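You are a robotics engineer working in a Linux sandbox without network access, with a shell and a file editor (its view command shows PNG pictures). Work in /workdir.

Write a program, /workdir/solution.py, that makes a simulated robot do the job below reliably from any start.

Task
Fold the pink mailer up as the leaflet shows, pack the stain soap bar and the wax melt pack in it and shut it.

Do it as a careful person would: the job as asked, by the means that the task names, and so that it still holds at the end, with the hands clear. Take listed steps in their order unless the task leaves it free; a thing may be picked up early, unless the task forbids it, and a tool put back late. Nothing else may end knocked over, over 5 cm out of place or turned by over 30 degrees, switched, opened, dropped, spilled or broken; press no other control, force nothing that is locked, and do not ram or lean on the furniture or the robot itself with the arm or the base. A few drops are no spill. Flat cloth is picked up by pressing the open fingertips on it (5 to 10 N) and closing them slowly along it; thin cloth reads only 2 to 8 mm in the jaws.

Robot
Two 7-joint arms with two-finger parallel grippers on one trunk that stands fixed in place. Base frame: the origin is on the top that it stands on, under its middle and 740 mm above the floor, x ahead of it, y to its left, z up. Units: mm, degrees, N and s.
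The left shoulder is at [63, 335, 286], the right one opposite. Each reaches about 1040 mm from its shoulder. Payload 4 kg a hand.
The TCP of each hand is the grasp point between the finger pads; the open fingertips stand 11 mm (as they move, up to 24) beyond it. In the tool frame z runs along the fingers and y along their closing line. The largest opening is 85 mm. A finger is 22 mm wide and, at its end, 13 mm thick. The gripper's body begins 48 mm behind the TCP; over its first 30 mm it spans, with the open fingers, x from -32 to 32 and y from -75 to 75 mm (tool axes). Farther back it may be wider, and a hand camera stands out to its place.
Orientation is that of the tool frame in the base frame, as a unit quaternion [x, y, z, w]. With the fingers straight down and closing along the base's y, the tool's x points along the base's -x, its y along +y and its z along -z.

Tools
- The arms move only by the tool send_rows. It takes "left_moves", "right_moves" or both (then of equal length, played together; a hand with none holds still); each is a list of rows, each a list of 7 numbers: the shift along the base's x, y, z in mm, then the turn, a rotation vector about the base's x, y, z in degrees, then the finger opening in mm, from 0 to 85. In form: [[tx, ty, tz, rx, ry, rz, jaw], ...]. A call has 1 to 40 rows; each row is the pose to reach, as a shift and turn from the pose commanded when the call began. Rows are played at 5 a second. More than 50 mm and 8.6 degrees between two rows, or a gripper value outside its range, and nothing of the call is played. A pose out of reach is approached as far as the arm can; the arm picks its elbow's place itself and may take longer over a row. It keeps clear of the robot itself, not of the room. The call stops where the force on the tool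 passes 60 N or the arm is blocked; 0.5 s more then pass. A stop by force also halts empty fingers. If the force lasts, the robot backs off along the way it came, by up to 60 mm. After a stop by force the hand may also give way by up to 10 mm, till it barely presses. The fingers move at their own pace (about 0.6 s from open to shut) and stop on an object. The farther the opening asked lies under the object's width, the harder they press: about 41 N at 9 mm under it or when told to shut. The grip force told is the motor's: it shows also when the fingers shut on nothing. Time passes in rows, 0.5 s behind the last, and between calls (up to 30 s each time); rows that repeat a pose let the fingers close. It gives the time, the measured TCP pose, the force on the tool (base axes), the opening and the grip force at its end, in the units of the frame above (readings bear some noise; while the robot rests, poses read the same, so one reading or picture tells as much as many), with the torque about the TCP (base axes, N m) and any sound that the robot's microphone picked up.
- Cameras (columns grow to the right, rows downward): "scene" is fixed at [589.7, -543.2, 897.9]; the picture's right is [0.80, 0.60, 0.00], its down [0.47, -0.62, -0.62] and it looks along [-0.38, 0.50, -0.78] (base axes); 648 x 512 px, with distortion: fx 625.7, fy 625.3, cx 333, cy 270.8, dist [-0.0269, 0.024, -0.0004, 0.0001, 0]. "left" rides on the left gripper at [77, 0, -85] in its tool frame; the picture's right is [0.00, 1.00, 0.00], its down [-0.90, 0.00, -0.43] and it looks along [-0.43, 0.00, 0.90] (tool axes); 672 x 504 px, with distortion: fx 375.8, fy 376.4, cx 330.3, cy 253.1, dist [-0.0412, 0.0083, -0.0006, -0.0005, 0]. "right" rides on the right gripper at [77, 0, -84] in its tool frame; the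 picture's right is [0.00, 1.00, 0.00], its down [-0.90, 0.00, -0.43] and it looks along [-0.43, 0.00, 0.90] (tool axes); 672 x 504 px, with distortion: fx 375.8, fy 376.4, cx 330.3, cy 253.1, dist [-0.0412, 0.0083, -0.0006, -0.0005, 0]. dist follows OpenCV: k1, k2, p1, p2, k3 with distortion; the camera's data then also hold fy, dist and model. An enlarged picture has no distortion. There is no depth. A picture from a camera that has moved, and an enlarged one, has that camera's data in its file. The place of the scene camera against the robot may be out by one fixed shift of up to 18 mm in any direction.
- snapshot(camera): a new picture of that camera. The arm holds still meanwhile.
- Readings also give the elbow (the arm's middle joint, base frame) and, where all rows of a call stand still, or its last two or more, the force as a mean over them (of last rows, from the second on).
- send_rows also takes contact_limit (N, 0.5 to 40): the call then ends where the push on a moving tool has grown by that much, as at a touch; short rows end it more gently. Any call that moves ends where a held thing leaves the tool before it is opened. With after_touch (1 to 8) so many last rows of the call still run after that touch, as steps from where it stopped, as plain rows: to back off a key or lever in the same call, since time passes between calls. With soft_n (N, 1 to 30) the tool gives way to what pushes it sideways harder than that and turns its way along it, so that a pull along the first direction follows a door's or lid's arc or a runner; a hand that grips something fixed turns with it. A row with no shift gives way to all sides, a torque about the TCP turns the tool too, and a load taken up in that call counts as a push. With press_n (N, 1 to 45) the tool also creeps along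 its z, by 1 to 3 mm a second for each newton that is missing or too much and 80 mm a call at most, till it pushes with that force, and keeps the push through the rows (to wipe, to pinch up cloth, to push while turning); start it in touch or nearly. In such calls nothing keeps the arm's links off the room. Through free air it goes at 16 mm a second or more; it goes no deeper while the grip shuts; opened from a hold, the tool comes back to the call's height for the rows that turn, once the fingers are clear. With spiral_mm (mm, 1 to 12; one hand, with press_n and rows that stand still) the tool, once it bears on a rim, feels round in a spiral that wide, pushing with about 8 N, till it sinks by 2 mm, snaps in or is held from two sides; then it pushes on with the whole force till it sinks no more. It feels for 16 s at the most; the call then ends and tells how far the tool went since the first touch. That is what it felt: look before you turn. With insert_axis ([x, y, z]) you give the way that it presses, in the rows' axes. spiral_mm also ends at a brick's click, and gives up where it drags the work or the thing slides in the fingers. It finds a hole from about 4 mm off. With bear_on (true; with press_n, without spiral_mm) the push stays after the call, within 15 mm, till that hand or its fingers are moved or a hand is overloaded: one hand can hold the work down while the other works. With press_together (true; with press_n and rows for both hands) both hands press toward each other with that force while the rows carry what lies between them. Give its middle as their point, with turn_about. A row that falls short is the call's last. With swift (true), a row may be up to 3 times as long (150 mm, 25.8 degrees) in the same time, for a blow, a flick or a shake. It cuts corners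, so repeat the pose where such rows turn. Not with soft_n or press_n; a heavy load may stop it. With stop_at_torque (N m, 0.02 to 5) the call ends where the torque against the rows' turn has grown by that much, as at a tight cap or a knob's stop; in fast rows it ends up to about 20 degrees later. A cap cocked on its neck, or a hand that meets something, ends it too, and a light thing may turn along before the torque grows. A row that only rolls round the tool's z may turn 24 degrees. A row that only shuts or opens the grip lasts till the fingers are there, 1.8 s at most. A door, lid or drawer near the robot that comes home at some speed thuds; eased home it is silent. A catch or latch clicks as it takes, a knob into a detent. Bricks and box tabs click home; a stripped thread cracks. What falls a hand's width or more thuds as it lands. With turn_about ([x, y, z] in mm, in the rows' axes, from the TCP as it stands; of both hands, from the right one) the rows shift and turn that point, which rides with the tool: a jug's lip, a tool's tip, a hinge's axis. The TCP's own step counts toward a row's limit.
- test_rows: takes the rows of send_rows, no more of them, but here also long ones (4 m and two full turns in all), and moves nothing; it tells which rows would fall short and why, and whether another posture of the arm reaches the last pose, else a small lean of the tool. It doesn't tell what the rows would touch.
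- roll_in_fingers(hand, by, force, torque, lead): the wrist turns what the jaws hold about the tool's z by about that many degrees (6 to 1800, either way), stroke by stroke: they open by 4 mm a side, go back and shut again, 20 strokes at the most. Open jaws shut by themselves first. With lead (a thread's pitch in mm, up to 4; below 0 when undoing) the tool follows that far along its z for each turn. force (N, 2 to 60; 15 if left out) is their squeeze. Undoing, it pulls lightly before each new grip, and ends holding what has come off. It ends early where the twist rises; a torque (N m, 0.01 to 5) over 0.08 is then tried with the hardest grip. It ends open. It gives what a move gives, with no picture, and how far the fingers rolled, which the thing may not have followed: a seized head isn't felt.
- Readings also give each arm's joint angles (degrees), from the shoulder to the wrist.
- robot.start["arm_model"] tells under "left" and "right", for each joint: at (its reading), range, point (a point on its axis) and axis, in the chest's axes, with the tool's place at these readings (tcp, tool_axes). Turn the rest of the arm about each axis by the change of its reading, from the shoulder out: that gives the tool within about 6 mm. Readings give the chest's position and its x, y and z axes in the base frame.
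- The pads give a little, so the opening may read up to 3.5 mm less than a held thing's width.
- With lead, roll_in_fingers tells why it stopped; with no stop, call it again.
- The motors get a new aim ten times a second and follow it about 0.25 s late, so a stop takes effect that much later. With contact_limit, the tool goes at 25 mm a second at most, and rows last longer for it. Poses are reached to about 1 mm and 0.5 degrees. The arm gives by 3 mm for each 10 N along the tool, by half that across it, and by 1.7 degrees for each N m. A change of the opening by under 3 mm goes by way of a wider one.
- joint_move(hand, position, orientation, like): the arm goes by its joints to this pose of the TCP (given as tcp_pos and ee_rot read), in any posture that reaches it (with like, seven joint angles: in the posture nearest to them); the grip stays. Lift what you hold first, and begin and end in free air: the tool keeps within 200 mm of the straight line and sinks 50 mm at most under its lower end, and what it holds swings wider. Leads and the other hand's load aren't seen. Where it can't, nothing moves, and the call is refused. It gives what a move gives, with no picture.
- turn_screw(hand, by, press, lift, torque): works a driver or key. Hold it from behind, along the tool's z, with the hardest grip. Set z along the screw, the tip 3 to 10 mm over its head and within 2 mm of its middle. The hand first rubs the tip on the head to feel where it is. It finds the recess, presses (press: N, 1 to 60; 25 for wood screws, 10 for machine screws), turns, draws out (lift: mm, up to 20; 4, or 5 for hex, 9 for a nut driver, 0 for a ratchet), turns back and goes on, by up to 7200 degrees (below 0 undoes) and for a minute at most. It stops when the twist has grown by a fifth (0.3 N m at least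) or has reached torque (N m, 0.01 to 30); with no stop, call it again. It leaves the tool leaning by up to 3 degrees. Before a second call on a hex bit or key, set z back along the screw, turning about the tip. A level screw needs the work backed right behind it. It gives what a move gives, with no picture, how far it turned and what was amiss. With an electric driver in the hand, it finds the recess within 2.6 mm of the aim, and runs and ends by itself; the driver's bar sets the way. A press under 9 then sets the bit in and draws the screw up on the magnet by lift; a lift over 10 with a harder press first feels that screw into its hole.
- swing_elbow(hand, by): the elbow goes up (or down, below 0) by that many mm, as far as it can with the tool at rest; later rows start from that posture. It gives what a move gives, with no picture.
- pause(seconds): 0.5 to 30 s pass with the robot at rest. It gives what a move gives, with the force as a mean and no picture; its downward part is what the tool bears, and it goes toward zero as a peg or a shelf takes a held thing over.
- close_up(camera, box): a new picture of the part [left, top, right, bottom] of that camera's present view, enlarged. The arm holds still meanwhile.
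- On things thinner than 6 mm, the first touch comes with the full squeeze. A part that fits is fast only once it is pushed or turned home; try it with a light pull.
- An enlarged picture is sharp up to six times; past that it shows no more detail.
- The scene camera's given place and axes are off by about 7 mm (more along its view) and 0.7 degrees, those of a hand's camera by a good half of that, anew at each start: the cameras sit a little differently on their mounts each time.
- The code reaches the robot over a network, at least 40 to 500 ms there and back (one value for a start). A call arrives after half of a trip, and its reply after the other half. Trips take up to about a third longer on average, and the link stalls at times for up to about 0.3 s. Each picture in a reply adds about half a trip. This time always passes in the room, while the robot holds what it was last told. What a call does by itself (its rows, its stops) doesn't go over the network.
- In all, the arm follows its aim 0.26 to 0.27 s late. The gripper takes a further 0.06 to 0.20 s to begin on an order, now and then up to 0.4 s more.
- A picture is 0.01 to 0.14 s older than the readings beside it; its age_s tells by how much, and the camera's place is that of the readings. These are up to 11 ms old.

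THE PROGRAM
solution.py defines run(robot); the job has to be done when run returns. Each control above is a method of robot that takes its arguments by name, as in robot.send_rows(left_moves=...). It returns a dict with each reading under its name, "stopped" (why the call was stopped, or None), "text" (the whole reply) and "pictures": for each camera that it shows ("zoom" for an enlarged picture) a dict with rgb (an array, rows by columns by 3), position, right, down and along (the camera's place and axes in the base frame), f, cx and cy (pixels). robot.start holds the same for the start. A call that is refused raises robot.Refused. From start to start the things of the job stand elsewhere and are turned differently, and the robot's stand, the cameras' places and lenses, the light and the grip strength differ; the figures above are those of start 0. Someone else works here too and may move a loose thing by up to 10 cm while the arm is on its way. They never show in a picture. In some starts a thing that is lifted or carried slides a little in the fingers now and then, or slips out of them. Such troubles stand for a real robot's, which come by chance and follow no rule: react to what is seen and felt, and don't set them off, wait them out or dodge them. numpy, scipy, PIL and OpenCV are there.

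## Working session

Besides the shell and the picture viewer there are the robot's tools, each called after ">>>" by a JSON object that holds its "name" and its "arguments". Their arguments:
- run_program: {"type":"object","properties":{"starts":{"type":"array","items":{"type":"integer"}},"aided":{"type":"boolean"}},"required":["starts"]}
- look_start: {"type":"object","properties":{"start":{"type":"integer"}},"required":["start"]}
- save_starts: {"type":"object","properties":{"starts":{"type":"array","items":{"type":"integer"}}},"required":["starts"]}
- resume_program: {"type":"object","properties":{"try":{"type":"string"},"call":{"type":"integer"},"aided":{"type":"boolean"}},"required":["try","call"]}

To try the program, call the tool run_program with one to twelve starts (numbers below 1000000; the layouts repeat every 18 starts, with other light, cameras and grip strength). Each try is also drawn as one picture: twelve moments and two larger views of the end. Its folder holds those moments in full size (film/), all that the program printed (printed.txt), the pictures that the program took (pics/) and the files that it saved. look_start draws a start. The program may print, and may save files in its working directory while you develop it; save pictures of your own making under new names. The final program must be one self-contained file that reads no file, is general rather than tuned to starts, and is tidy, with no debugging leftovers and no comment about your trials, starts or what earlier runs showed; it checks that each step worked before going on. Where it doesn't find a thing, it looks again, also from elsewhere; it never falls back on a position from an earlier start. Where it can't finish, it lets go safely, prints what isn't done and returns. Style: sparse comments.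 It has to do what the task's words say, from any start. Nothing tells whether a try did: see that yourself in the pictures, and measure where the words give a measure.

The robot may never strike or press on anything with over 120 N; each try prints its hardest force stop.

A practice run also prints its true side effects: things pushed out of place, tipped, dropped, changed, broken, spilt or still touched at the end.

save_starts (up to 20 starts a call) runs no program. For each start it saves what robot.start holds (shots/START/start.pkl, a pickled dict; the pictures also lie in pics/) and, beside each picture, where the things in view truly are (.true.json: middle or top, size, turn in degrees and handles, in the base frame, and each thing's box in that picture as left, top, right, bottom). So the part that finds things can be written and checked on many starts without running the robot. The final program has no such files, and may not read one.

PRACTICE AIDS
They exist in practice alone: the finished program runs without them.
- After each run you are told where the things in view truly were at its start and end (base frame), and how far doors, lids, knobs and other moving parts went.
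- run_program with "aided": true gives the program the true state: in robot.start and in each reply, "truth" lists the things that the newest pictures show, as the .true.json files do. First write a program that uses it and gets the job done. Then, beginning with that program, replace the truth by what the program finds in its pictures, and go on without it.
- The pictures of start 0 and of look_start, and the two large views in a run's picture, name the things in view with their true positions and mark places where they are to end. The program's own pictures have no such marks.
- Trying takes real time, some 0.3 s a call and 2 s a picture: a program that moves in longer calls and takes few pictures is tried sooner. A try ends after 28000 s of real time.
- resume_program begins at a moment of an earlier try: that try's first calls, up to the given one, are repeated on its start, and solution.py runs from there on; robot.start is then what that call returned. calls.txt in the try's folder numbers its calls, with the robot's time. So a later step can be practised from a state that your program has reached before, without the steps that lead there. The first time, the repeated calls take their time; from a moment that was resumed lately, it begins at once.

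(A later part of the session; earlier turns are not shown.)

```bash
cd /workdir; sed -n 300,336p runs/092_start132/log.txt | cut -c1-240; sed -n 243,310p src/e_job.py
```

```text
#370 t617 r tip[-45,-1,16] e[-0.4,0.7,1.3] F[0.2,0.4,-0.1] w0.0 q[-6,38,-4,114,0,42,48] 
#371 t618 r tip[-45,-1,4] e[-0.8,0.7,9.7] F[1.1,4.6,24.7] w0.0 q[-6,40,-4,115,0,40,48] 
#372 t620 r tip[-45,-1,4] e[-0.9,0.6,9.5] F[2.6,6.0,33.4] w0.0 q[-6,40,-4,115,0,39,48] 
#373 t621 r tip[-45,-1,4] e[-5.9,-4.1,0.0] F[-5.6,0.6,34.0] w0.0 q[-6,39,-4,116,0,38,48] 
#374 t623 l tip[186,0,25] e[8.1,-3.7,-21.9] F[-0.3,0.4,0.1] w0.0 q[72,41,0,101,-5,28,-112] 
#375 t624 l tip[190,-25,118] e[-0.3,-0.6,-2.1] F[0.8,0.1,0.4] w0.0 q[64,30,-3,101,-8,38,-106] 
  == #378 pink [347,-304,495] q0.98 s0.5 err[1.5,0.6] -0.2 tilt0 
#379 t629 l tip[249,1,14] e[-0.3,1.5,-0.4] F[-0.8,1.2,-0.3] w0.0 q[61,44,-20,102,20,36,-47] 
#380 t631 l tip[240,1,0] e[5.6,1.2,2.9] F[11.2,-0.8,13.4] w0.0 q[61,46,-20,100,20,36,-46] 
#381 t634 l tip[238,1,18] e[7.7,1.2,-2.4] F[11.6,-0.7,2.6] w0.0 q[60,45,-21,98,19,40,-45] ri=8 rt=8
#382 t635 l tip[217,1,49] e[5.0,1.0,2.6] F[11.3,-2.7,11.2] w0.0 q[58,43,-22,94,18,46,-42] ri=47 rt=5
#383 t636 l tip[245,0,58] e[-0.9,0.2,-1.8] F[0.1,0.5,-0.2] w0.0 q[60,40,-22,100,17,43,-45] ri=19 rt=-0
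#384 t637 l tip[247,-1,1] e[0.1,-0.7,-1.4] F[-0.1,-0.7,0.5] w0.0 q[62,45,-19,102,20,35,-46] 
#385 t641 l tip[174,0,25] e[-0.4,0.2,-0.8] F[2.8,0.9,1.8] w0.0 q[57,49,-22,87,19,47,-41] ri=96 rt=11
#386 t642 l tip[227,0,89] e[0.1,0.6,-1.0] F[-0.1,-0.4,0.3] w0.0 q[58,38,-24,95,16,49,-43] ri=46 rt=1
   elbow l t644 [72, 36, -1, 95, -3, 48, -26]   moved 1.0
#388 t648 l tip[187,0,67] e[0.3,0.4,-0.1] F[0.6,0.4,0.8] w70.4 q[86,44,22,88,-19,52,-95] 
#389 t649 l tip[183,0,13] e[-0.2,0.5,0.9] F[-0.5,0.4,0.2] w70.4 q[85,50,22,89,-23,46,-100] 
#390 t651 l tip[168,0,7] e[-0.8,0.1,1.1] F[-2.4,0.3,0.9] w2.9 q[84,50,22,86,-23,48,-100] ri=83 rt=7
#391 t656 l tip[121,0,73] e[-0.4,-0.2,0.3] F[-0.5,-1.9,-3.3] w2.9 q[92,42,28,95,-20,32,-103] ri=3 rt=-3 ro=72 rfe=81 rbe=81 F=67 B=64
#392 t658 l tip[121,2,72] e[-0.4,1.5,-0.3] F[1.7,0.1,0.7] w10.4 q[92,42,28,95,-20,32,-103] ri=15 rt=-2 ro=68 rbe=78 rfe=79
#393 t660 l tip[118,1,59] e[-0.0,1.0,-0.2] F[0.2,-0.4,-1.4] w10.0 q[92,43,28,95,-20,30,-102] ri=13
#394 t666 l tip[118,1,60] e[0.1,1.0,-0.1] F[0.7,-0.0,-0.1] w3.3 q[92,43,28,95,-20,30,-102] ri=3 ro=72 rbe=80 rfe=81
#395 t669 l tip[162,1,7] e[1.4,1.1,1.2] F[2.9,2.2,3.3] w4.0 q[84,51,22,84,-23,49,-99] ri=17 rt=70 ro=5 rbe=67 rfe=68
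#396 t671 l tip[162,0,7] e[3.2,0.3,1.0] F[6.8,0.3,6.3] w3.8 q[71,72,17,39,-24,97,-103] ri=23 rt=95 ro=1
#397 t672 l tip[163,0,8] e[0.8,0.1,1.4] F[1.3,-1.0,1.3] w3.3 q[87,52,28,86,-29,50,-95] rt=65 ro=3
#398 t675 l tip[135,1,57] e[0.3,0.3,2.1] F[3.7,0.1,4.2] w3.3 q[86,50,30,77,-26,60,-97] ri=6 rt=30 ro=55 rbe=70 rfe=71
#399 t678 r tip[-33,-1,92] e[6.2,3.5,-15.7] F[-0.1,-1.1,-0.3] w0.0 q[-7,29,-5,111,0,54,47] ri=8 rt=41 ro=39 rbe=67 rfe=68
  == #402 pink [359,-315,495] q0.82 s0.6 err[-2.7,0.1] -0.1 tilt2 ro=40/39 rt=53/41 ri=-8/8
  == #402 pink [359,-314,495] q0.82 s0.7 err[-1.8,-0.1] -0.2 tilt2 F=67/66 B=70/64 rfe=58/68 rbe=70/67 ro=41/39 rt=62/41 ri=-20/8 lfe=66/68 lbe=55/67
  == #402 pink [359,-315,495] q0.80 s0.6 err[-2.7,0.2] -0.1 tilt2 ro=37/39 rt=47/41 ri=6/8
#403 t683 r tip[-106,-20,96] e[0.2,0.7,1.2] F[-0.4,-1.2,-0.7] w85.0 q[1,32,17,106,-18,53,-18] lo=2
#404 t684 r tip[-105,0,85] e[1.1,0.1,0.8] F[-0.2,-0.1,-0.4] w85.0 q[-2,32,17,109,-18,50,-15] 
#405 t693 r tip[-108,-1,58] e[-1.1,-0.3,5.3] F[-2.5,1.0,9.7] w40.0 q[-2,34,17,110,-19,47,-14] ro=37 lfe=65 lbe=64 rbe=73 rfe=72
  == #408 pink [359,-315,495] q0.94 s0.5 err[-2.2,0.4] 0.1 tilt3 F=81 B=83
VIEWS 408 []
#412 t697 l tip[97,1,70] e[1.4,0.9,0.8] F[4.9,-1.4,2.2] w3.3 q[81,55,30,63,-26,68,-98] ri=0 rt=-0 ro=90 lfe=62 lbe=62 rbe=90 rfe=90
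        costs = costs[0][:, None] + costs[1] + squeeze(norm(vec(u, v)[:, None] - vec(u, v)), 230) / 20
        pairs = np.unravel_index(costs.ravel().argsort()[:2500], costs.shape)
        arms = [arm_balls(hand, Frame(*columns(path[::7])).place((p[k], R[k], 0))) for hand, (p, R, _), k in zip(HANDS, grips, pairs)]
        best = (costs[pairs] + squeeze(between(*arms), 35).max(0)).argmin()
        return {hand: (p[k[best]], R[k[best]], 0) for hand, (p, R, _), k in zip(HANDS, grips, pairs)}

    def drag(self, goal):
        """Draws the flat mailer toward this place under two fingertips, allowing for their slipping on it."""
        here = self.mailer.state[:3].copy()
        way = np.r_[goal[:2] - here[:2], wrap(goal[2] - here[2])]
        path = here + way * np.linspace(0, min(1 / self.traction, 150 / apart(goal, here)), 8)[:, None]
        grips = self.plan_drag(path)
        for hand, grip in grips.items():
            self.planner.travel(hand, raised(self.mailer.frame.place(grip), 10), 100, alone=hand == "left")
        paths = {hand: [reachable(hand, Frame(*place).place(raised(grip, -7))) for place in path] for hand, grip in grips.items()}
        trouble = self.arms.go({hand: poses[:1] for hand, poses in paths.items()}, step=6, rest=1) or self.planner.go(paths, step=7, rest=1)
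        if trouble:
            self.shunned = joined(self.shunned, (np.array([self.arms.pose(hand)[0] for hand in HANDS]), np.full(2, -30.0)))
        require(not self.planner.go({hand: [reachable(hand, raised(self.arms.aim[hand], 105))] for hand in HANDS}), "the hands could not be lifted")
        self.mailer.state[:3] = here + (path[-1] - here) * (0.25 if trouble else 0.8 * self.traction)
        self.look()
        self.traction = np.clip(apart(self.mailer.state[:3], here) / apart(path[-1], here), 0.25, 0.7)

    def take(self, hand, heading):
        """Pinches the front wall with this hand."""
        if self.carrier != (hand, heading):
            self.release()
            self.end_holds(90)
            pinch_wall(hand, front_pinch(heading, 22 if self.packed else 4), 100, alone=True)
            self.carrier, self.unpinched = (hand, heading), self.mailer["front"]
            self.look({"front": 90})

    def release(self):
        if self.carrier:
            hand, self.carrier = self.carrier[0], None
            hand.grip(85)
            hand.move(raised(hand.aim, 90))
            self.look({"front": self.unpinched})

    def end_holds(self, height):
        for hand in self.hands:
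            if hand.hold:
                hand.lift(height)

    def bring(self, station):
        """Carries the mailer to this station by its front wall, unless it is nearly there."""
        cost = self.station_cost(station)([self.mailer.state[:3], self.stations[station]])
        if cost[0] < cost[1] + 150 and apart(self.mailer.state[:3], self.stations[station]) < (20 if self.carrier else 60):
            return
        shape = {panel: self.mailer[panel] for panel in list(self.mailer.index)[1:]}
        _, hand, heading, path = self.plan_carry(self.mailer.state[:3], self.stations[station], shape, self.loose_goods())
        self.take(hand, heading)
        path += (self.mailer.state[:3] - path[0]) * np.linspace(1, 0, len(path))[:, None]
        poses, card = Frame(*path.T).place(hand.aim, hand.side), self.card(shape)
        swept = [arm_balls(hand.name, raised(opened(poses, 85), up)) for up in (0, 90)] + [(Frame(*columns(path)).world(card[0]), card[1])]
        self.planner.make_way(hand.other.name, joined(*map(thinned, swept)))
        trouble = self.planner.go({hand.name: unstacked(reachable(hand.name, poses))}, step=40)
        self.mailer.state[:3] = min(path, key=lambda place: norm(Frame(*place).place(front_pinch(heading)(0, 6, 0), hand.side)[0] - self.arms.pose(hand.name)[0]))
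        require(not trouble and hand.pinches(), "the mailer was lost on its way")
        self.look()

    # ------------------------------------------------------------ moving the goods

    def grasp_costs(self, places, grips, avoid):
        poses = opened(Frame(*columns(places)).place(grips), 78)
        return np.array([squeeze(self.planner.spare(hand, poses, avoid)) + squeeze(self.planner.spare(hand, raised(poses, 55), avoid))
                         + norm(poses[0] - SHOULDER[hand]) / 5 for hand in HANDS])
```

View /workdir/runs/092_start132/fit_430_pink.jpg

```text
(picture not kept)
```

```bash
cd /workdir; for r in runs/09[12]_start*; do echo "== $r"; grep -nE "w3[2-5]\.[0-9] .*r?[rl]i=" $r/log.txt | grep -E "tip\[-?8[0-9],-?[0-9],1[0-9]\]" | cut -d: -f1 | while read n; do sed -n "$((n)),$((n+7))p" $r/log.txt | grep -v "==" | sed -E 's/ q\[[^]]*\]//' | cut -c1-150; echo; done; done | head -190
```

```text
== runs/091_start101
== runs/091_start104
#244 t449 r tip[-83,3,17] e[0.7,-0.3,0.1] F[-1.0,0.6,2.4] w33.1 li=71 lt=82 rfe=60 rbe=61
#245 t451 r tip[-95,3,17] e[0.9,0.0,0.7] F[1.5,-0.2,1.7] w9.2 li=110 lt=70 rfe=62 B=85
#246 t453 r tip[-95,3,17] e[0.8,-0.0,10.7] F[-2.8,0.9,23.6] w9.2 
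#247 t455 r tip[-95,3,17] e[2.0,-0.0,15.5] F[-4.3,1.8,33.4] w9.2 lt=72
#248 t456 r tip[-95,2,17] e[3.6,-0.1,18.9] F[-4.3,2.4,39.1] w9.2 li=103 lt=77
#249 t457 r tip[-96,2,8] e[0.0,-0.7,-0.5] F[-0.6,0.5,-0.3] w26.1 li=101
#250 t459 r tip[-96,1,85] e[0.3,-1.3,-0.3] F[-0.3,-0.3,0.3] w26.1 

#318 t591 l tip[84,1,17] e[-0.8,0.6,-0.2] F[0.6,1.2,0.8] w33.6 ri=71 ro=88 rt=83
#319 t594 l tip[95,0,18] e[0.2,-0.9,1.1] F[2.4,1.2,2.2] w9.4 ri=110 rt=70
#320 t596 l tip[95,0,18] e[-0.7,-1.1,11.0] F[0.2,5.0,22.6] w9.4 
#321 t597 l tip[95,0,18] e[-0.7,-1.1,15.8] F[0.3,8.0,33.3] w9.4 
   SOUND 322 heard: click, click
#322 t599 l tip[95,0,17] e[-0.8,-1.3,18.8] F[-0.4,11.5,39.8] w9.8 ri=100 rt=81
#323 t600 l tip[94,2,8] e[-0.4,-0.1,-0.2] F[0.3,0.1,0.8] w26.3 
#324 t601 l tip[95,2,85] e[0.2,0.4,-0.4] F[0.4,-0.4,0.5] w26.3 

== runs/091_start107
== runs/091_start109
#346 t682 l tip[84,0,18] e[-0.2,0.3,0.7] F[1.5,0.7,0.2] w33.4 ri=59 rt=94 rbe=89
#347 t685 l tip[95,0,19] e[-1.2,-0.6,1.9] F[-3.0,0.3,5.6] w9.4 ri=108 ro=90 rt=72 B=89
#348 t687 l tip[95,0,18] e[-1.2,-1.0,11.3] F[-2.2,3.4,32.0] w9.4 ri=102 rt=78
   SOUND 349 heard: click, click
#349 t689 l tip[95,0,14] e[-1.0,-1.2,12.0] F[-3.0,3.2,36.0] w9.4 ri=98 rt=82
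#350 t690 l tip[96,0,9] e[-0.2,-0.6,0.6] F[-0.0,-0.5,0.5] w26.2 ri=97
#351 t692 l tip[96,2,86] e[-0.0,0.6,1.2] F[0.3,0.4,0.2] w26.2 L=-0

#416 t831 r tip[-84,0,17] e[0.5,0.3,0.2] F[0.2,0.7,1.3] w33.3 li=67 lt=87
#417 t834 r tip[-95,0,18] e[-0.1,-0.1,0.9] F[-2.7,-0.6,2.0] w9.2 li=111 lo=90 lt=69 lbe=90
#418 t836 r tip[-95,0,15] e[1.0,-0.0,8.3] F[-4.7,0.9,18.1] w9.2 li=106 lt=75
#419 t838 r tip[-95,0,15] e[2.9,-0.1,13.2] F[-4.5,3.1,26.5] w9.2 
#420 t840 r tip[-95,0,15] e[3.9,-0.1,16.9] F[-4.9,4.3,33.9] w9.2 li=103 lt=78
   SOUND 421 heard: click, click
#421 t841 r tip[-95,0,14] e[3.9,-0.2,20.0] F[-7.6,3.3,41.8] w9.2 li=99 lt=81
#422 t842 r tip[-95,0,6] e[0.5,0.2,-1.7] F[0.2,0.1,-0.6] w26.0 

== runs/091_start114
#371 t620 l tip[84,-1,18] e[-0.2,0.2,0.6] F[0.3,-1.3,0.8] w33.3 ri=72 rt=82 lfe=62 lbe=63 F=87
#372 t622 l tip[95,-1,18] e[-0.1,0.6,1.1] F[0.9,1.5,2.0] w9.0 ri=110 rt=71 B=86
#373 t624 l tip[95,-1,18] e[-0.5,0.4,11.1] F[5.2,-0.1,17.6] w9.0 
#374 t626 l tip[95,-1,18] e[-2.5,0.4,16.1] F[6.7,-2.1,24.6] w9.0 
#375 t627 l tip[95,-1,18] e[-4.0,0.5,20.0] F[5.4,-2.2,28.4] w9.0 
#376 t628 l tip[95,-1,17] e[-4.1,0.7,23.2] F[7.4,-3.2,33.9] w9.0 ri=103 rt=77
#377 t629 l tip[95,-1,8] e[-0.3,-0.1,-0.1] F[-0.1,0.5,0.5] w26.3 
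#378 t631 l tip[95,-2,85] e[0.0,-0.8,-0.2] F[0.3,-0.1,-0.5] w26.3 L=-1

#444 t753 r tip[-84,0,17] e[0.1,-0.2,0.4] F[-1.1,-0.9,1.5] w32.5 li=72 lt=82
#445 t755 r tip[-95,0,18] e[-0.9,-0.0,1.2] F[-2.1,0.8,2.4] w9.2 li=110 lo=90 lt=70
#446 t757 r tip[-95,0,18] e[-0.0,-0.0,11.0] F[2.0,4.4,26.3] w9.2 
   SOUND 447 heard: click, click
#447 t758 r tip[-95,0,17] e[-0.1,-0.4,14.9] F[3.6,5.9,36.6] w9.2 li=100 lt=81
#448 t760 r tip[-94,0,8] e[0.4,-0.9,-0.4] F[-0.1,-0.3,0.6] w26.3 
#449 t761 r tip[-94,0,85] e[-0.0,-0.2,0.3] F[-0.9,-0.2,0.7] w26.3 

== runs/091_start115
#343 t594 l tip[85,2,16] e[0.2,-0.1,-1.0] F[-0.9,-0.1,1.8] w32.8 ri=57 rt=97
#344 t597 l tip[95,2,17] e[0.5,-0.2,-0.0] F[2.2,0.7,3.7] w9.2 ri=109 ro=90 rt=71 B=87
#345 t599 l tip[95,2,17] e[-0.5,-0.3,9.9] F[7.0,1.2,21.2] w9.2 
#346 t600 l tip[95,2,16] e[-3.0,-0.2,14.6] F[5.1,0.8,26.9] w9.2 ri=105 rt=75
   SOUND 347 heard: click, click
#347 t602 l tip[95,2,16] e[-3.3,0.1,17.8] F[4.7,1.3,31.3] w9.2 ri=100 rt=81
#348 t603 l tip[96,3,6] e[1.2,0.8,-1.7] F[-0.3,0.1,0.4] w26.3 
#349 t604 l tip[97,2,84] e[2.1,0.0,-1.0] F[1.4,0.3,0.0] w26.3 

== runs/091_start127
#331 t534 l tip[85,2,18] e[-0.1,0.5,0.6] F[-1.4,1.0,1.0] w32.2 ri=71 rt=84 lbe=74 lfe=72 B=87
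#332 t536 l tip[95,2,18] e[-1.5,0.1,1.0] F[-3.0,-1.2,3.3] w8.9 ri=111 rt=69 B=89
#333 t538 l tip[95,2,14] e[-1.7,-0.3,7.7] F[-1.7,1.7,23.2] w8.9 ri=101 rt=79
   SOUND 334 heard: click, click
#334 t540 l tip[95,2,14] e[-1.7,-0.2,12.5] F[-1.1,3.1,37.5] w8.9 
#335 t541 l tip[96,2,9] e[-0.5,-0.1,1.3] F[-0.8,-0.1,-0.7] w26.3 ri=100
#336 t542 l tip[96,2,85] e[-0.4,0.2,-0.5] F[0.3,0.4,0.7] w26.3 L=-1

== runs/091_start133
#349 t628 l tip[84,2,19] e[-0.8,0.1,2.5] F[0.9,-0.5,2.0] w32.0 ri=69 rt=84 lfe=69 lbe=68 B=87
#350 t630 l tip[95,2,19] e[-2.2,-0.1,1.9] F[-3.1,0.2,1.6] w9.0 ri=110 rt=70 B=90
#351 t632 l tip[95,2,19] e[-2.2,-0.1,11.9] F[4.1,2.4,19.1] w9.0 
#352 t634 l tip[95,2,18] e[-3.9,-0.1,16.4] F[5.6,2.3,26.4] w9.0 ri=106 rt=74
   SOUND 353 heard: click, click
#353 t635 l tip[95,2,16] e[-5.8,-0.2,18.6] F[1.6,3.3,28.9] w9.6 ri=100 rt=80
#354 t636 l tip[97,2,9] e[-0.8,-0.2,0.7] F[-0.4,-0.6,0.3] w26.2 
#355 t638 l tip[97,1,87] e[-0.5,-0.6,1.7] F[-0.7,0.3,0.6] w26.2 L=-1

#421 t764 r tip[-84,1,16] e[0.5,-0.1,-1.1] F[0.7,-0.6,0.7] w33.8 li=71 lt=84
#422 t767 r tip[-95,0,17] e[0.1,-1.0,0.1] F[-2.5,-0.6,1.6] w9.5 li=111 lt=69
   SOUND 423 heard: click, click
#423 t769 r tip[-95,0,15] e[1.0,-1.0,7.8] F[1.7,1.3,23.2] w9.4 li=100 lt=80
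#424 t770 r tip[-94,1,8] e[0.7,-0.4,0.0] F[0.1,-0.3,0.4] w26.0 
#425 t772 r tip[-95,0,85] e[0.2,-0.4,0.2] F[-0.4,-1.3,0.1] w26.0 
   route r True spare 16 16 53 rows 6 top 169 cpu 0.6

== runs/091_start99
#249 t438 l tip[84,1,17] e[0.9,-0.2,0.2] F[0.3,0.0,2.1] w32.9 ri=58 rt=95
#250 t441 l tip[95,1,18] e[0.5,-0.4,1.4] F[0.8,1.1,7.0] w9.2 ri=108 rt=72 lbe=63 B=90
   SOUND 251 heard: click, click
#251 t443 l tip[95,0,16] e[0.2,-0.7,8.9] F[3.2,3.2,27.0] w9.2 ri=99 rt=82
#252 t445 l tip[95,1,6] e[0.7,-0.0,-1.7] F[0.9,-0.3,-1.6] w26.4 lfe=63
#253 t446 l tip[95,2,85] e[0.6,0.6,-0.3] F[0.0,-0.1,0.1] w26.4 L=-1
   route l True spare 17 17 46 rows 6 top 178 cpu 0.4

#323 t569 r tip[-87,2,18] e[-0.8,1.4,1.5] F[0.8,-0.1,0.4] w32.4 li=76 lo=88 lt=81
#324 t572 r tip[-95,1,18] e[1.2,0.6,1.5] F[1.9,-0.2,-0.2] w9.3 li=111 lo=90 lt=69
#325 t574 r tip[-95,2,18] e[1.0,0.5,11.0] F[0.0,2.6,27.0] w9.3 
#326 t575 r tip[-95,2,18] e[0.8,0.4,16.0] F[-1.4,4.7,40.4] w9.3 li=108 lt=73
#327 t576 r tip[-97,2,9] e[-0.9,0.8,1.3] F[0.0,-0.2,-1.4] w26.0 li=106
#328 t578 r tip[-95,1,86] e[0.8,-0.2,0.9] F[-0.1,-0.4,-0.9] w26.0 
   route r True spare 15 15 55 rows 6 top 163 cpu 0.4

== runs/092_start110
#266 t449 l tip[85,0,17] e[0.1,-0.0,0.5] F[-0.9,1.0,1.0] w32.5 ri=65 ro=89 rt=90 lfe=66 lbe=67
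#267 t452 l tip[95,0,18] e[-0.9,0.3,1.6] F[-1.4,1.1,2.5] w9.3 ri=111 rt=69 B=88
   SOUND 268 heard: click, click
#268 t454 l tip[95,0,15] e[-0.7,-0.2,8.7] F[1.1,3.8,22.4] w9.3 ri=100 rt=81
#269 t456 l tip[96,0,8] e[0.1,-0.2,0.1] F[0.6,0.3,0.2] w25.9 
#270 t457 l tip[96,0,85] e[0.4,-0.6,0.1] F[-0.5,-0.5,-0.4] w25.9 
VIEWS 273 []

#337 t571 r tip[-84,0,17] e[0.8,0.0,0.3] F[-0.8,0.7,2.3] w32.0 li=71 lo=89 lt=83
#338 t574 r tip[-95,0,17] e[0.1,0.3,0.4] F[-2.2,0.2,3.8] w9.1 li=111 lt=69
   SOUND 339 heard: click, click
#339 t576 r tip[-95,0,16] e[1.0,0.1,9.0] F[-3.1,3.5,26.3] w9.8 li=100 lt=80
#340 t576 r tip[-95,0,8] e[0.3,0.5,-0.3] F[-0.7,-0.3,0.1] w26.1 
#341 t578 r tip[-95,0,85] e[0.3,0.8,0.4] F[0.5,-0.1,-0.7] w26.1 
   route r True spare 15 15 53 rows 6 top 166 cpu 0.6

== runs/092_start111
#360 t636 r tip[-86,1,16] e[1.1,0.7,-0.8] F[2.1,0.4,0.7] w33.4 li=68 lo=89 lt=88
#361 t639 r tip[-95,0,17] e[1.7,-0.5,-0.0] F[2.6,-0.6,2.3] w9.0 li=111 lt=69
#362 t641 r tip[-95,0,17] e[1.7,-0.6,9.8] F[-0.9,3.9,30.3] w9.0 
#363 t642 r tip[-95,0,16] e[2.0,-0.6,14.6] F[-0.5,4.7,42.9] w9.0 li=108 lt=72
#364 t643 r tip[-97,1,7] e[0.1,0.4,-1.5] F[-0.3,0.8,0.4] w26.0 li=105 lt=74
#365 t645 r tip[-96,0,84] e[0.3,-1.0,-1.2] F[-0.3,-0.3,0.3] w26.0 
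VIEWS 368 []

== runs/092_start112
#266 t492 l tip[83,0,18] e[0.0,-0.4,0.8] F[2.6,-0.6,2.2] w33.5 ri=70 rt=83
#267 t494 l tip[95,0,18] e[-1.9,-0.1,1.3] F[-1.6,0.7,3.0] w9.3 ri=111 rt=69 B=91
   SOUND 268 heard: click, click
#268 t497 l tip[95,0,16] e[-1.8,0.0,9.2] F[0.2,3.8,23.4] w9.3 ri=100 rt=81
#269 t499 l tip[97,0,9] e[0.3,-0.5,0.5] F[-0.0,-0.3,0.7] w26.1 
#270 t500 l tip[96,0,85] e[-0.3,-0.4,0.3] F[0.1,-0.5,0.2] w26.1 L=-0
   route l True spare 16 16 46 rows 6 top 174 cpu 0.5

#338 t629 r tip[-85,0,18] e[-0.3,-0.1,0.6] F[1.8,-0.1,0.2] w32.9 li=76 lo=88 lt=80 lfe=89
#339 t631 r tip[-95,0,17] e[-0.4,-0.1,0.4] F[0.3,0.1,0.2] w9.1 li=110 lo=90 lt=70
#340 t633 r tip[-95,0,17] e[-0.3,-0.1,10.1] F[-5.1,2.2,27.1] w9.1 
#341 t635 r tip[-95,0,16] e[1.5,-0.3,14.7] F[-3.0,4.3,39.5] w9.1 li=108 lt=72
#342 t636 r tip[-94,1,8] e[0.5,0.1,0.0] F[-0.0,-0.7,0.2] w25.9 
#343 t637 r tip[-95,1,86] e[-1.1,0.2,0.8] F[-0.3,-0.1,-0.3] w25.9 
   route r True spare 15 15 53 rows 6 top 172 cpu 0.4

== runs/092_start113
#378 t637 r tip[-86,0,17] e[0.9,-0.3,0.2] F[2.4,0.3,0.8] w33.3 li=76 lo=88 lt=80
#379 t639 r tip[-95,1,17] e[1.3,0.3,0.3] F[2.1,1.5,-0.1] w9.3 li=111 lo=90 lt=69
#380 t641 r tip[-95,0,15] e[1.1,-0.2,8.5] F[-0.3,4.2,21.2] w9.3 li=101 lt=79
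   SOUND 381 heard: click, click
#381 t642 r tip[-95,0,12] e[1.3,-0.5,10.0] F[-0.5,3.7,25.4] w9.3 li=100 lt=81
#382 t644 r tip[-96,0,8] e[0.3,-0.9,-0.3] F[0.5,0.4,0.8] w26.3 
#383 t645 r tip[-95,1,86] e[1.2,0.9,1.4] F[0.1,0.2,-0.6] w26.3 

== runs/092_start125
#413 t742 l tip[84,0,17] e[-0.1,0.5,-0.2] F[-0.3,0.1,1.5] w33.9 ri=71 rt=83 rbe=89
#414 t744 l tip[95,1,17] e[-0.7,-0.3,0.4] F[-3.2,0.7,2.8] w9.3 ri=111 ro=90 rt=70 B=86
   SOUND 415 heard: click, click
#415 t747 l tip[95,0,15] e[-0.9,-0.6,8.0] F[-0.9,2.8,24.5] w9.3 ri=100 rt=81
#416 t748 l tip[97,2,8] e[0.6,1.0,0.3] F[-0.2,-0.0,0.3] w25.9 
#417 t750 l tip[95,1,84] e[-0.7,0.3,-0.7] F[0.3,0.7,-0.4] w25.9 
VIEWS 420 []

== runs/092_start132
#420 t712 l tip[84,0,18] e[-0.6,-0.1,0.8] F[-0.2,0.5,1.6] w33.8 ri=74 rt=80
#421 t715 l tip[95,0,17] e[0.7,0.0,0.5] F[-0.5,0.2,-0.1] w9.3 ri=111 rt=69 F=84
#422 t717 l tip[95,0,16] e[0.6,0.0,9.4] F[5.9,-2.9,14.4] w9.3 
#423 t718 l tip[95,0,16] e[-1.7,0.1,14.4] F[7.8,-4.1,23.0] w9.3 
#424 t720 l tip[95,0,16] e[-3.3,0.1,18.3] F[6.7,-4.2,27.4] w9.3 
#425 t721 l tip[95,0,16] e[-3.4,0.2,22.1] F[8.6,-5.1,31.5] w9.3 ri=109 rt=72
#426 t722 l tip[93,-1,8] e[-0.8,0.0,-0.1] F[-1.1,0.6,-0.4] w26.3 ri=103 rt=66 lbe=60 B=86
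#427 t724 l tip[76,0,84] e[0.4,0.2,-1.0] F[-0.1,0.6,-0.7] w27.1 ri=96 rt=59 lfe=52 lbe=53 lo=12 lt=3 li=2

== runs/092_start143
#408 t819 l tip[84,2,17] e[-0.2,0.4,-0.2] F[-1.0,1.0,0.2] w33.3 ri=70 rt=84
#409 t822 l tip[95,1,18] e[-0.3,-0.6,0.8] F[-2.3,-0.3,3.4] w9.2 ri=109 ro=90 rt=71 rbe=90 B=87
#410 t824 l tip[95,2,17] e[0.2,-0.1,10.5] F[-2.2,1.8,31.4] w9.2 lfe=64
#411 t825 l tip[95,1,17] e[0.3,-0.4,14.8] F[-1.5,3.1,45.9] w9.2 ri=103 rt=78
#412 t826 l tip[95,2,7] e[0.6,0.2,-0.7] F[0.9,0.1,0.1] w25.8 ri=100
#413 t828 l tip[95,1,86] e[0.3,-0.4,1.0] F[0.2,-0.4,-0.6] w25.8 
VIEWS 416 []
```

```bash
cd /workdir; cp -r src src_ctx18; cat src/w_dbg.py | head -120
```

```text
import pickle
from PIL import Image


SHORT = {"front wall": "F", "back wall": "B", "left front ear": "lfe", "right front ear": "rfe", "left back ear": "lbe", "right back ear": "rbe",
         "left outer wall": "lo", "right outer wall": "ro", "left wall top": "lt", "right wall top": "rt", "left inner wall": "li", "right inner wall": "ri",
         "left lid wing": "lw", "right lid wing": "rw", "lid": "L", "tuck flap": "T"}


class Dbg(Arms):
    def __init__(s, robot):
        s.log = open("log.txt", "w"); s.calls = RESUME["call"] if RESUME else 0; s.truth = robot.start.get("truth"); s.scene = robot.start["pictures"].get("scene") if "pictures" in robot.start else None
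        s.last = {}; s.F = None
        super().__init__(robot)
    def say(s, *a):
        print(*a, file=s.log); s.log.flush()
    def call(s, name, **kw):
        before = s.state; r = super().call(name, **kw)
        if name != "test_rows": s.calls += 1
        if name in ("joint_move", "swing_elbow"): s.say(f"   elbow {kw['hand'][0]} t{r['clock']:.0f}", [round(a) for a in r[kw['hand'] + '_joint angles']], r["stopped"] or "", "swing" * (name == "swing_elbow"), *re.findall(r".*leant.*", r["text"]),
            f"moved {norm(np.array(r[kw['hand'] + '_tcp_pos']) - before[kw['hand'] + '_tcp_pos']):.1f}")
        if "truth" in r: s.truth = r["truth"]
        s.reply = r
        for l in r.get('text','').split('\n'):
            if re.search('heard', l) and 'clock' in r.get('text', ''): s.say('   SOUND', s.calls, l)
        return r
    def go(s, paths, *a, **kw):
        t = super().go(paths, *a, **kw); r = s.state
        F = s.frame() if s.truth else Frame(0, 0, 0)
        for h, p in paths.items():
            pos, R, _ = s.pose(h); tp = F.local(pos + R[:, 2] * tip_depth(s.pose(h)[2]))
            s.say(f"#{s.calls} t{r['clock']:.0f} {h[0]} tip{tp.round().astype(int).tolist()} e{((pos - p[-1][0]) @ F.axes).round(1).tolist()} F{(s.force(h) @ F.axes).round(1).tolist()} w{r[h+'_grip_width']} q{[round(a) for a in r[h+'_joint angles']]}".replace(", ", ","), s.changes())
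        extra = [l[:170] for l in r["text"].split("\n") if not l.startswith(("left_", "right_", "clock", "chest", "stops so far", "heard")) and "joints allow" not in l and l.strip()]
        if extra: s.say("   ", extra)
        return t
    def angles(s):
        return {SHORT.get(t["name"][12:], t["name"][12:]): t["now"] for t in s.truth or [] if "now" in t}
    def changes(s):
        a = s.angles(); c = {k: v for k, v in a.items() if abs(v - s.last.get(k, 0)) > 1.5}; s.last.update(c)
        return " ".join(f"{k}={v:.0f}" for k, v in c.items())
    def thing(s, name):
        return next((t for t in s.truth if t["name"] == name), None)
    def frame(s):
        t = {x["name"].replace("pink mailer ", ""): x for x in s.truth}
        if "pink mailer" not in t: return s.F or Frame(0, 0, 0)
        known = {"front wall": (0, -59), "back wall": (0, 59), "left outer wall": (-98, 0), "right outer wall": (98, 0)}
        c, yaw = np.array([*t["pink mailer"]["centre"][:2], 0.0]), t["pink mailer"]["yaw"]
        ax = [bearing(t[n]["axis"]) + d for n, d in (("back wall", 0), ("front wall", 180), ("left outer wall", -90), ("right outer wall", 90)) if n in t]
        if ax: yaw = yaw + 0.5 * np.mean(wrap(np.array(ax) - yaw))
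        cs = [c] + [np.array([*t[n]["pivot"][:2], 0]) - rotz(yaw) @ np.array([*k, 0]) for n, k in known.items() if n in t]
        s.F = Frame(*np.mean(cs, 0)[:2], yaw)
        return s.F


import time, traceback, os
Arms, _Job = Dbg, Job
ABBR = lambda k: "".join(w[0] for w in k.split()).replace("f", "T") if k == "flap" else {"front": "F", "back": "B", "lid": "L"}.get(k) or {"l": "r", "r": "l"}[k[0]] + "".join(w[0] for w in k.split()[1:])


def _overlay(E, things, P):
    im = P.rgb.copy()
    for thing in things:
        px = P.project(thing.outline(thing.state, P.position), E.mount(P))[0]
        for q in np.clip(px, -999, 9999): cv2.circle(im, tuple(np.int32(q)), 0, (255, 255, 255))
        e = E.edges(thing, P, 3)
        if e:
            for k, n, o in zip(e[0], e[1], e[3]): cv2.circle(im, tuple(np.int32(px[k] * 8)), 12, (0, 255, 0) if np.isfinite(o) else (0, 0, 255), -1, shift=3)
    return cv2.resize(im, (560, 420), interpolation=cv2.INTER_AREA)


class Job(_Job):
    def __init__(s, robot):
        super().__init__(robot); s.say = s.arms.say; s.count = 0; s.leaders = []; s.depth = 0; refine = s.eyes.refine; route = s.planner.route
        def logged(thing, pictures, doubt, calibrate=False):
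            q, left = refine(thing, pictures, doubt, calibrate); g = s.arms; e = ""
            if g.truth and g.thing(thing.name):
                t = g.thing(thing.name); F = g.frame() if thing is s.mailer else Frame(*t["centre"][:2], t["yaw"])
                e = f"err{F.local(thing.frame.origin)[:2].round(1).tolist()} {wrap(2 * (thing.state[2] - F.yaw)) / 2:.1f} tilt{t.get('tilt')}"
            tr = g.angles() if g.truth else {}
            folds = " ".join(f"{ABBR(k)}={thing[k]:.0f}" + (f"/{tr[ABBR(k)]:.0f}" if ABBR(k) in tr else "") for k in list(thing.index)[1:] if doubt[thing.index[k]] > 5) if thing is s.mailer else ""
            s.say(f"  == #{g.calls} {thing.colour} {thing.state[:3].round().astype(int).tolist()} q{q:.2f} s{left[:2].max():.1f} {e} {folds}".replace(", ", ","))
            if pictures: cv2.imwrite(f"fit_{g.calls:03d}_{thing.colour}.jpg", np.hstack([_overlay(s.eyes, [thing], P) for P in pictures[-3:]])[..., ::-1])
            if q < 0.75 and not calibrate: pickle.dump((thing.state, doubt, s.eyes.mounts, [{k: v for k, v in vars(P).items() if k != "fields"} for P in pictures[-3:]]), open(f"bad_{g.calls:03d}.pkl", "wb"))
            return q, left
        def routed(hand, goal, height, avoid, load=None):
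            t = time.process_time(); path, free = route(hand, goal, height, avoid, load); t = time.process_time() - t
            sp = s.planner.spare(hand, stacked(path[:-1]), avoid)
            if t > 0.2 or sp.min() < 0 or not free: s.say(f"   route {hand[0]} {free} spare {sp[0]:.0f} {sp.min():.0f} {sp[-1]:.0f} rows {len(path)} top {max(p[0][2] for p in path):.0f} cpu {t:.1f}")
            return path, free
        s.eyes.refine, s.planner.route = logged, routed
    def keep(s):
        d = {k: getattr(s, k) for k in ("stations", "swept")}
        d.update(states=[t.state for t in (s.mailer, *s.goods)], mounts=s.eyes.mounts, carrier=s.carrier and (s.carrier[0].name, s.carrier[1]), creased=[h.name for h in s.creased], packed=len(s.packed),
                 holds=[(next((k for k, v in globals().items() if v is h.hold and k.endswith("_HOLD")), None), h.strain) for h in s.hands], aim=s.arms.aim)
        d.update(count=s.count, leaders=s.leaders, call=s.arms.calls)
        pickle.dump(d, open(f"state_{s.arms.calls:03d}.pkl", "wb"))
    def survey(s):
        if not RESUME: return super().survey()
        d = RESUME; s.planner.room = Room.__new__(Room); s.planner.room.edge, s.planner.room.field = np.float32(d["edge"]), np.float32(d["field"])
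        for t, st in zip((s.mailer, *s.goods), d["states"]): t.state = st
        named = dict(zip(HANDS, s.hands)); s.stations, s.swept, s.eyes.mounts, s.arms.aim = d["stations"], d["swept"], d["mounts"], d["aim"]
        s.carrier, s.creased = d["carrier"] and (named[d["carrier"][0]], d["carrier"][1]), {named[h] for h in d["creased"]}
        for h, (hold, strain) in zip(s.hands, d["holds"]): h.hold, h.strain = hold and globals()[hold], strain
    def skipping(s):
        s.count += 1
        return RESUME and s.count < RESUME["count"]
    def leader(s, step, place=None):
        if s.depth or place is not None: return super().leader(step, place)
        h = s.hands[RESUME["leaders"][len(s.leaders)]] if RESUME and len(s.leaders) < len(RESUME["leaders"]) else super().leader(step)
        s.leaders = s.leaders + [s.hands.index(h)]; return h
    def plan(s):
        if RESUME: return
        r = s.planner.room; pickle.dump((r.edge, np.float16(r.field), [t.state for t in (s.mailer, *s.goods)], s.arms.aim), open("room.pkl", "wb"))
        t = time.process_time(); super().plan()
        s.say("PLAN cpu", round(t), round(time.process_time() - t), {k: (v.round().tolist(), round(float(s.station_cost(k)([v])[0]))) for k, v in s.stations.items()})
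    def look(s, *a):
        r = super().look(*a); s.looks = getattr(s, "looks", 0) + 1
        if EXERCISE and s.looks % 7 == int(s.mailer.state[0]) % 7:
            s.say("VIEWS", s.arms.calls, [h.name for h in s.hands if h.idle()]); s.views(2 + s.looks % 2)
        return r
```

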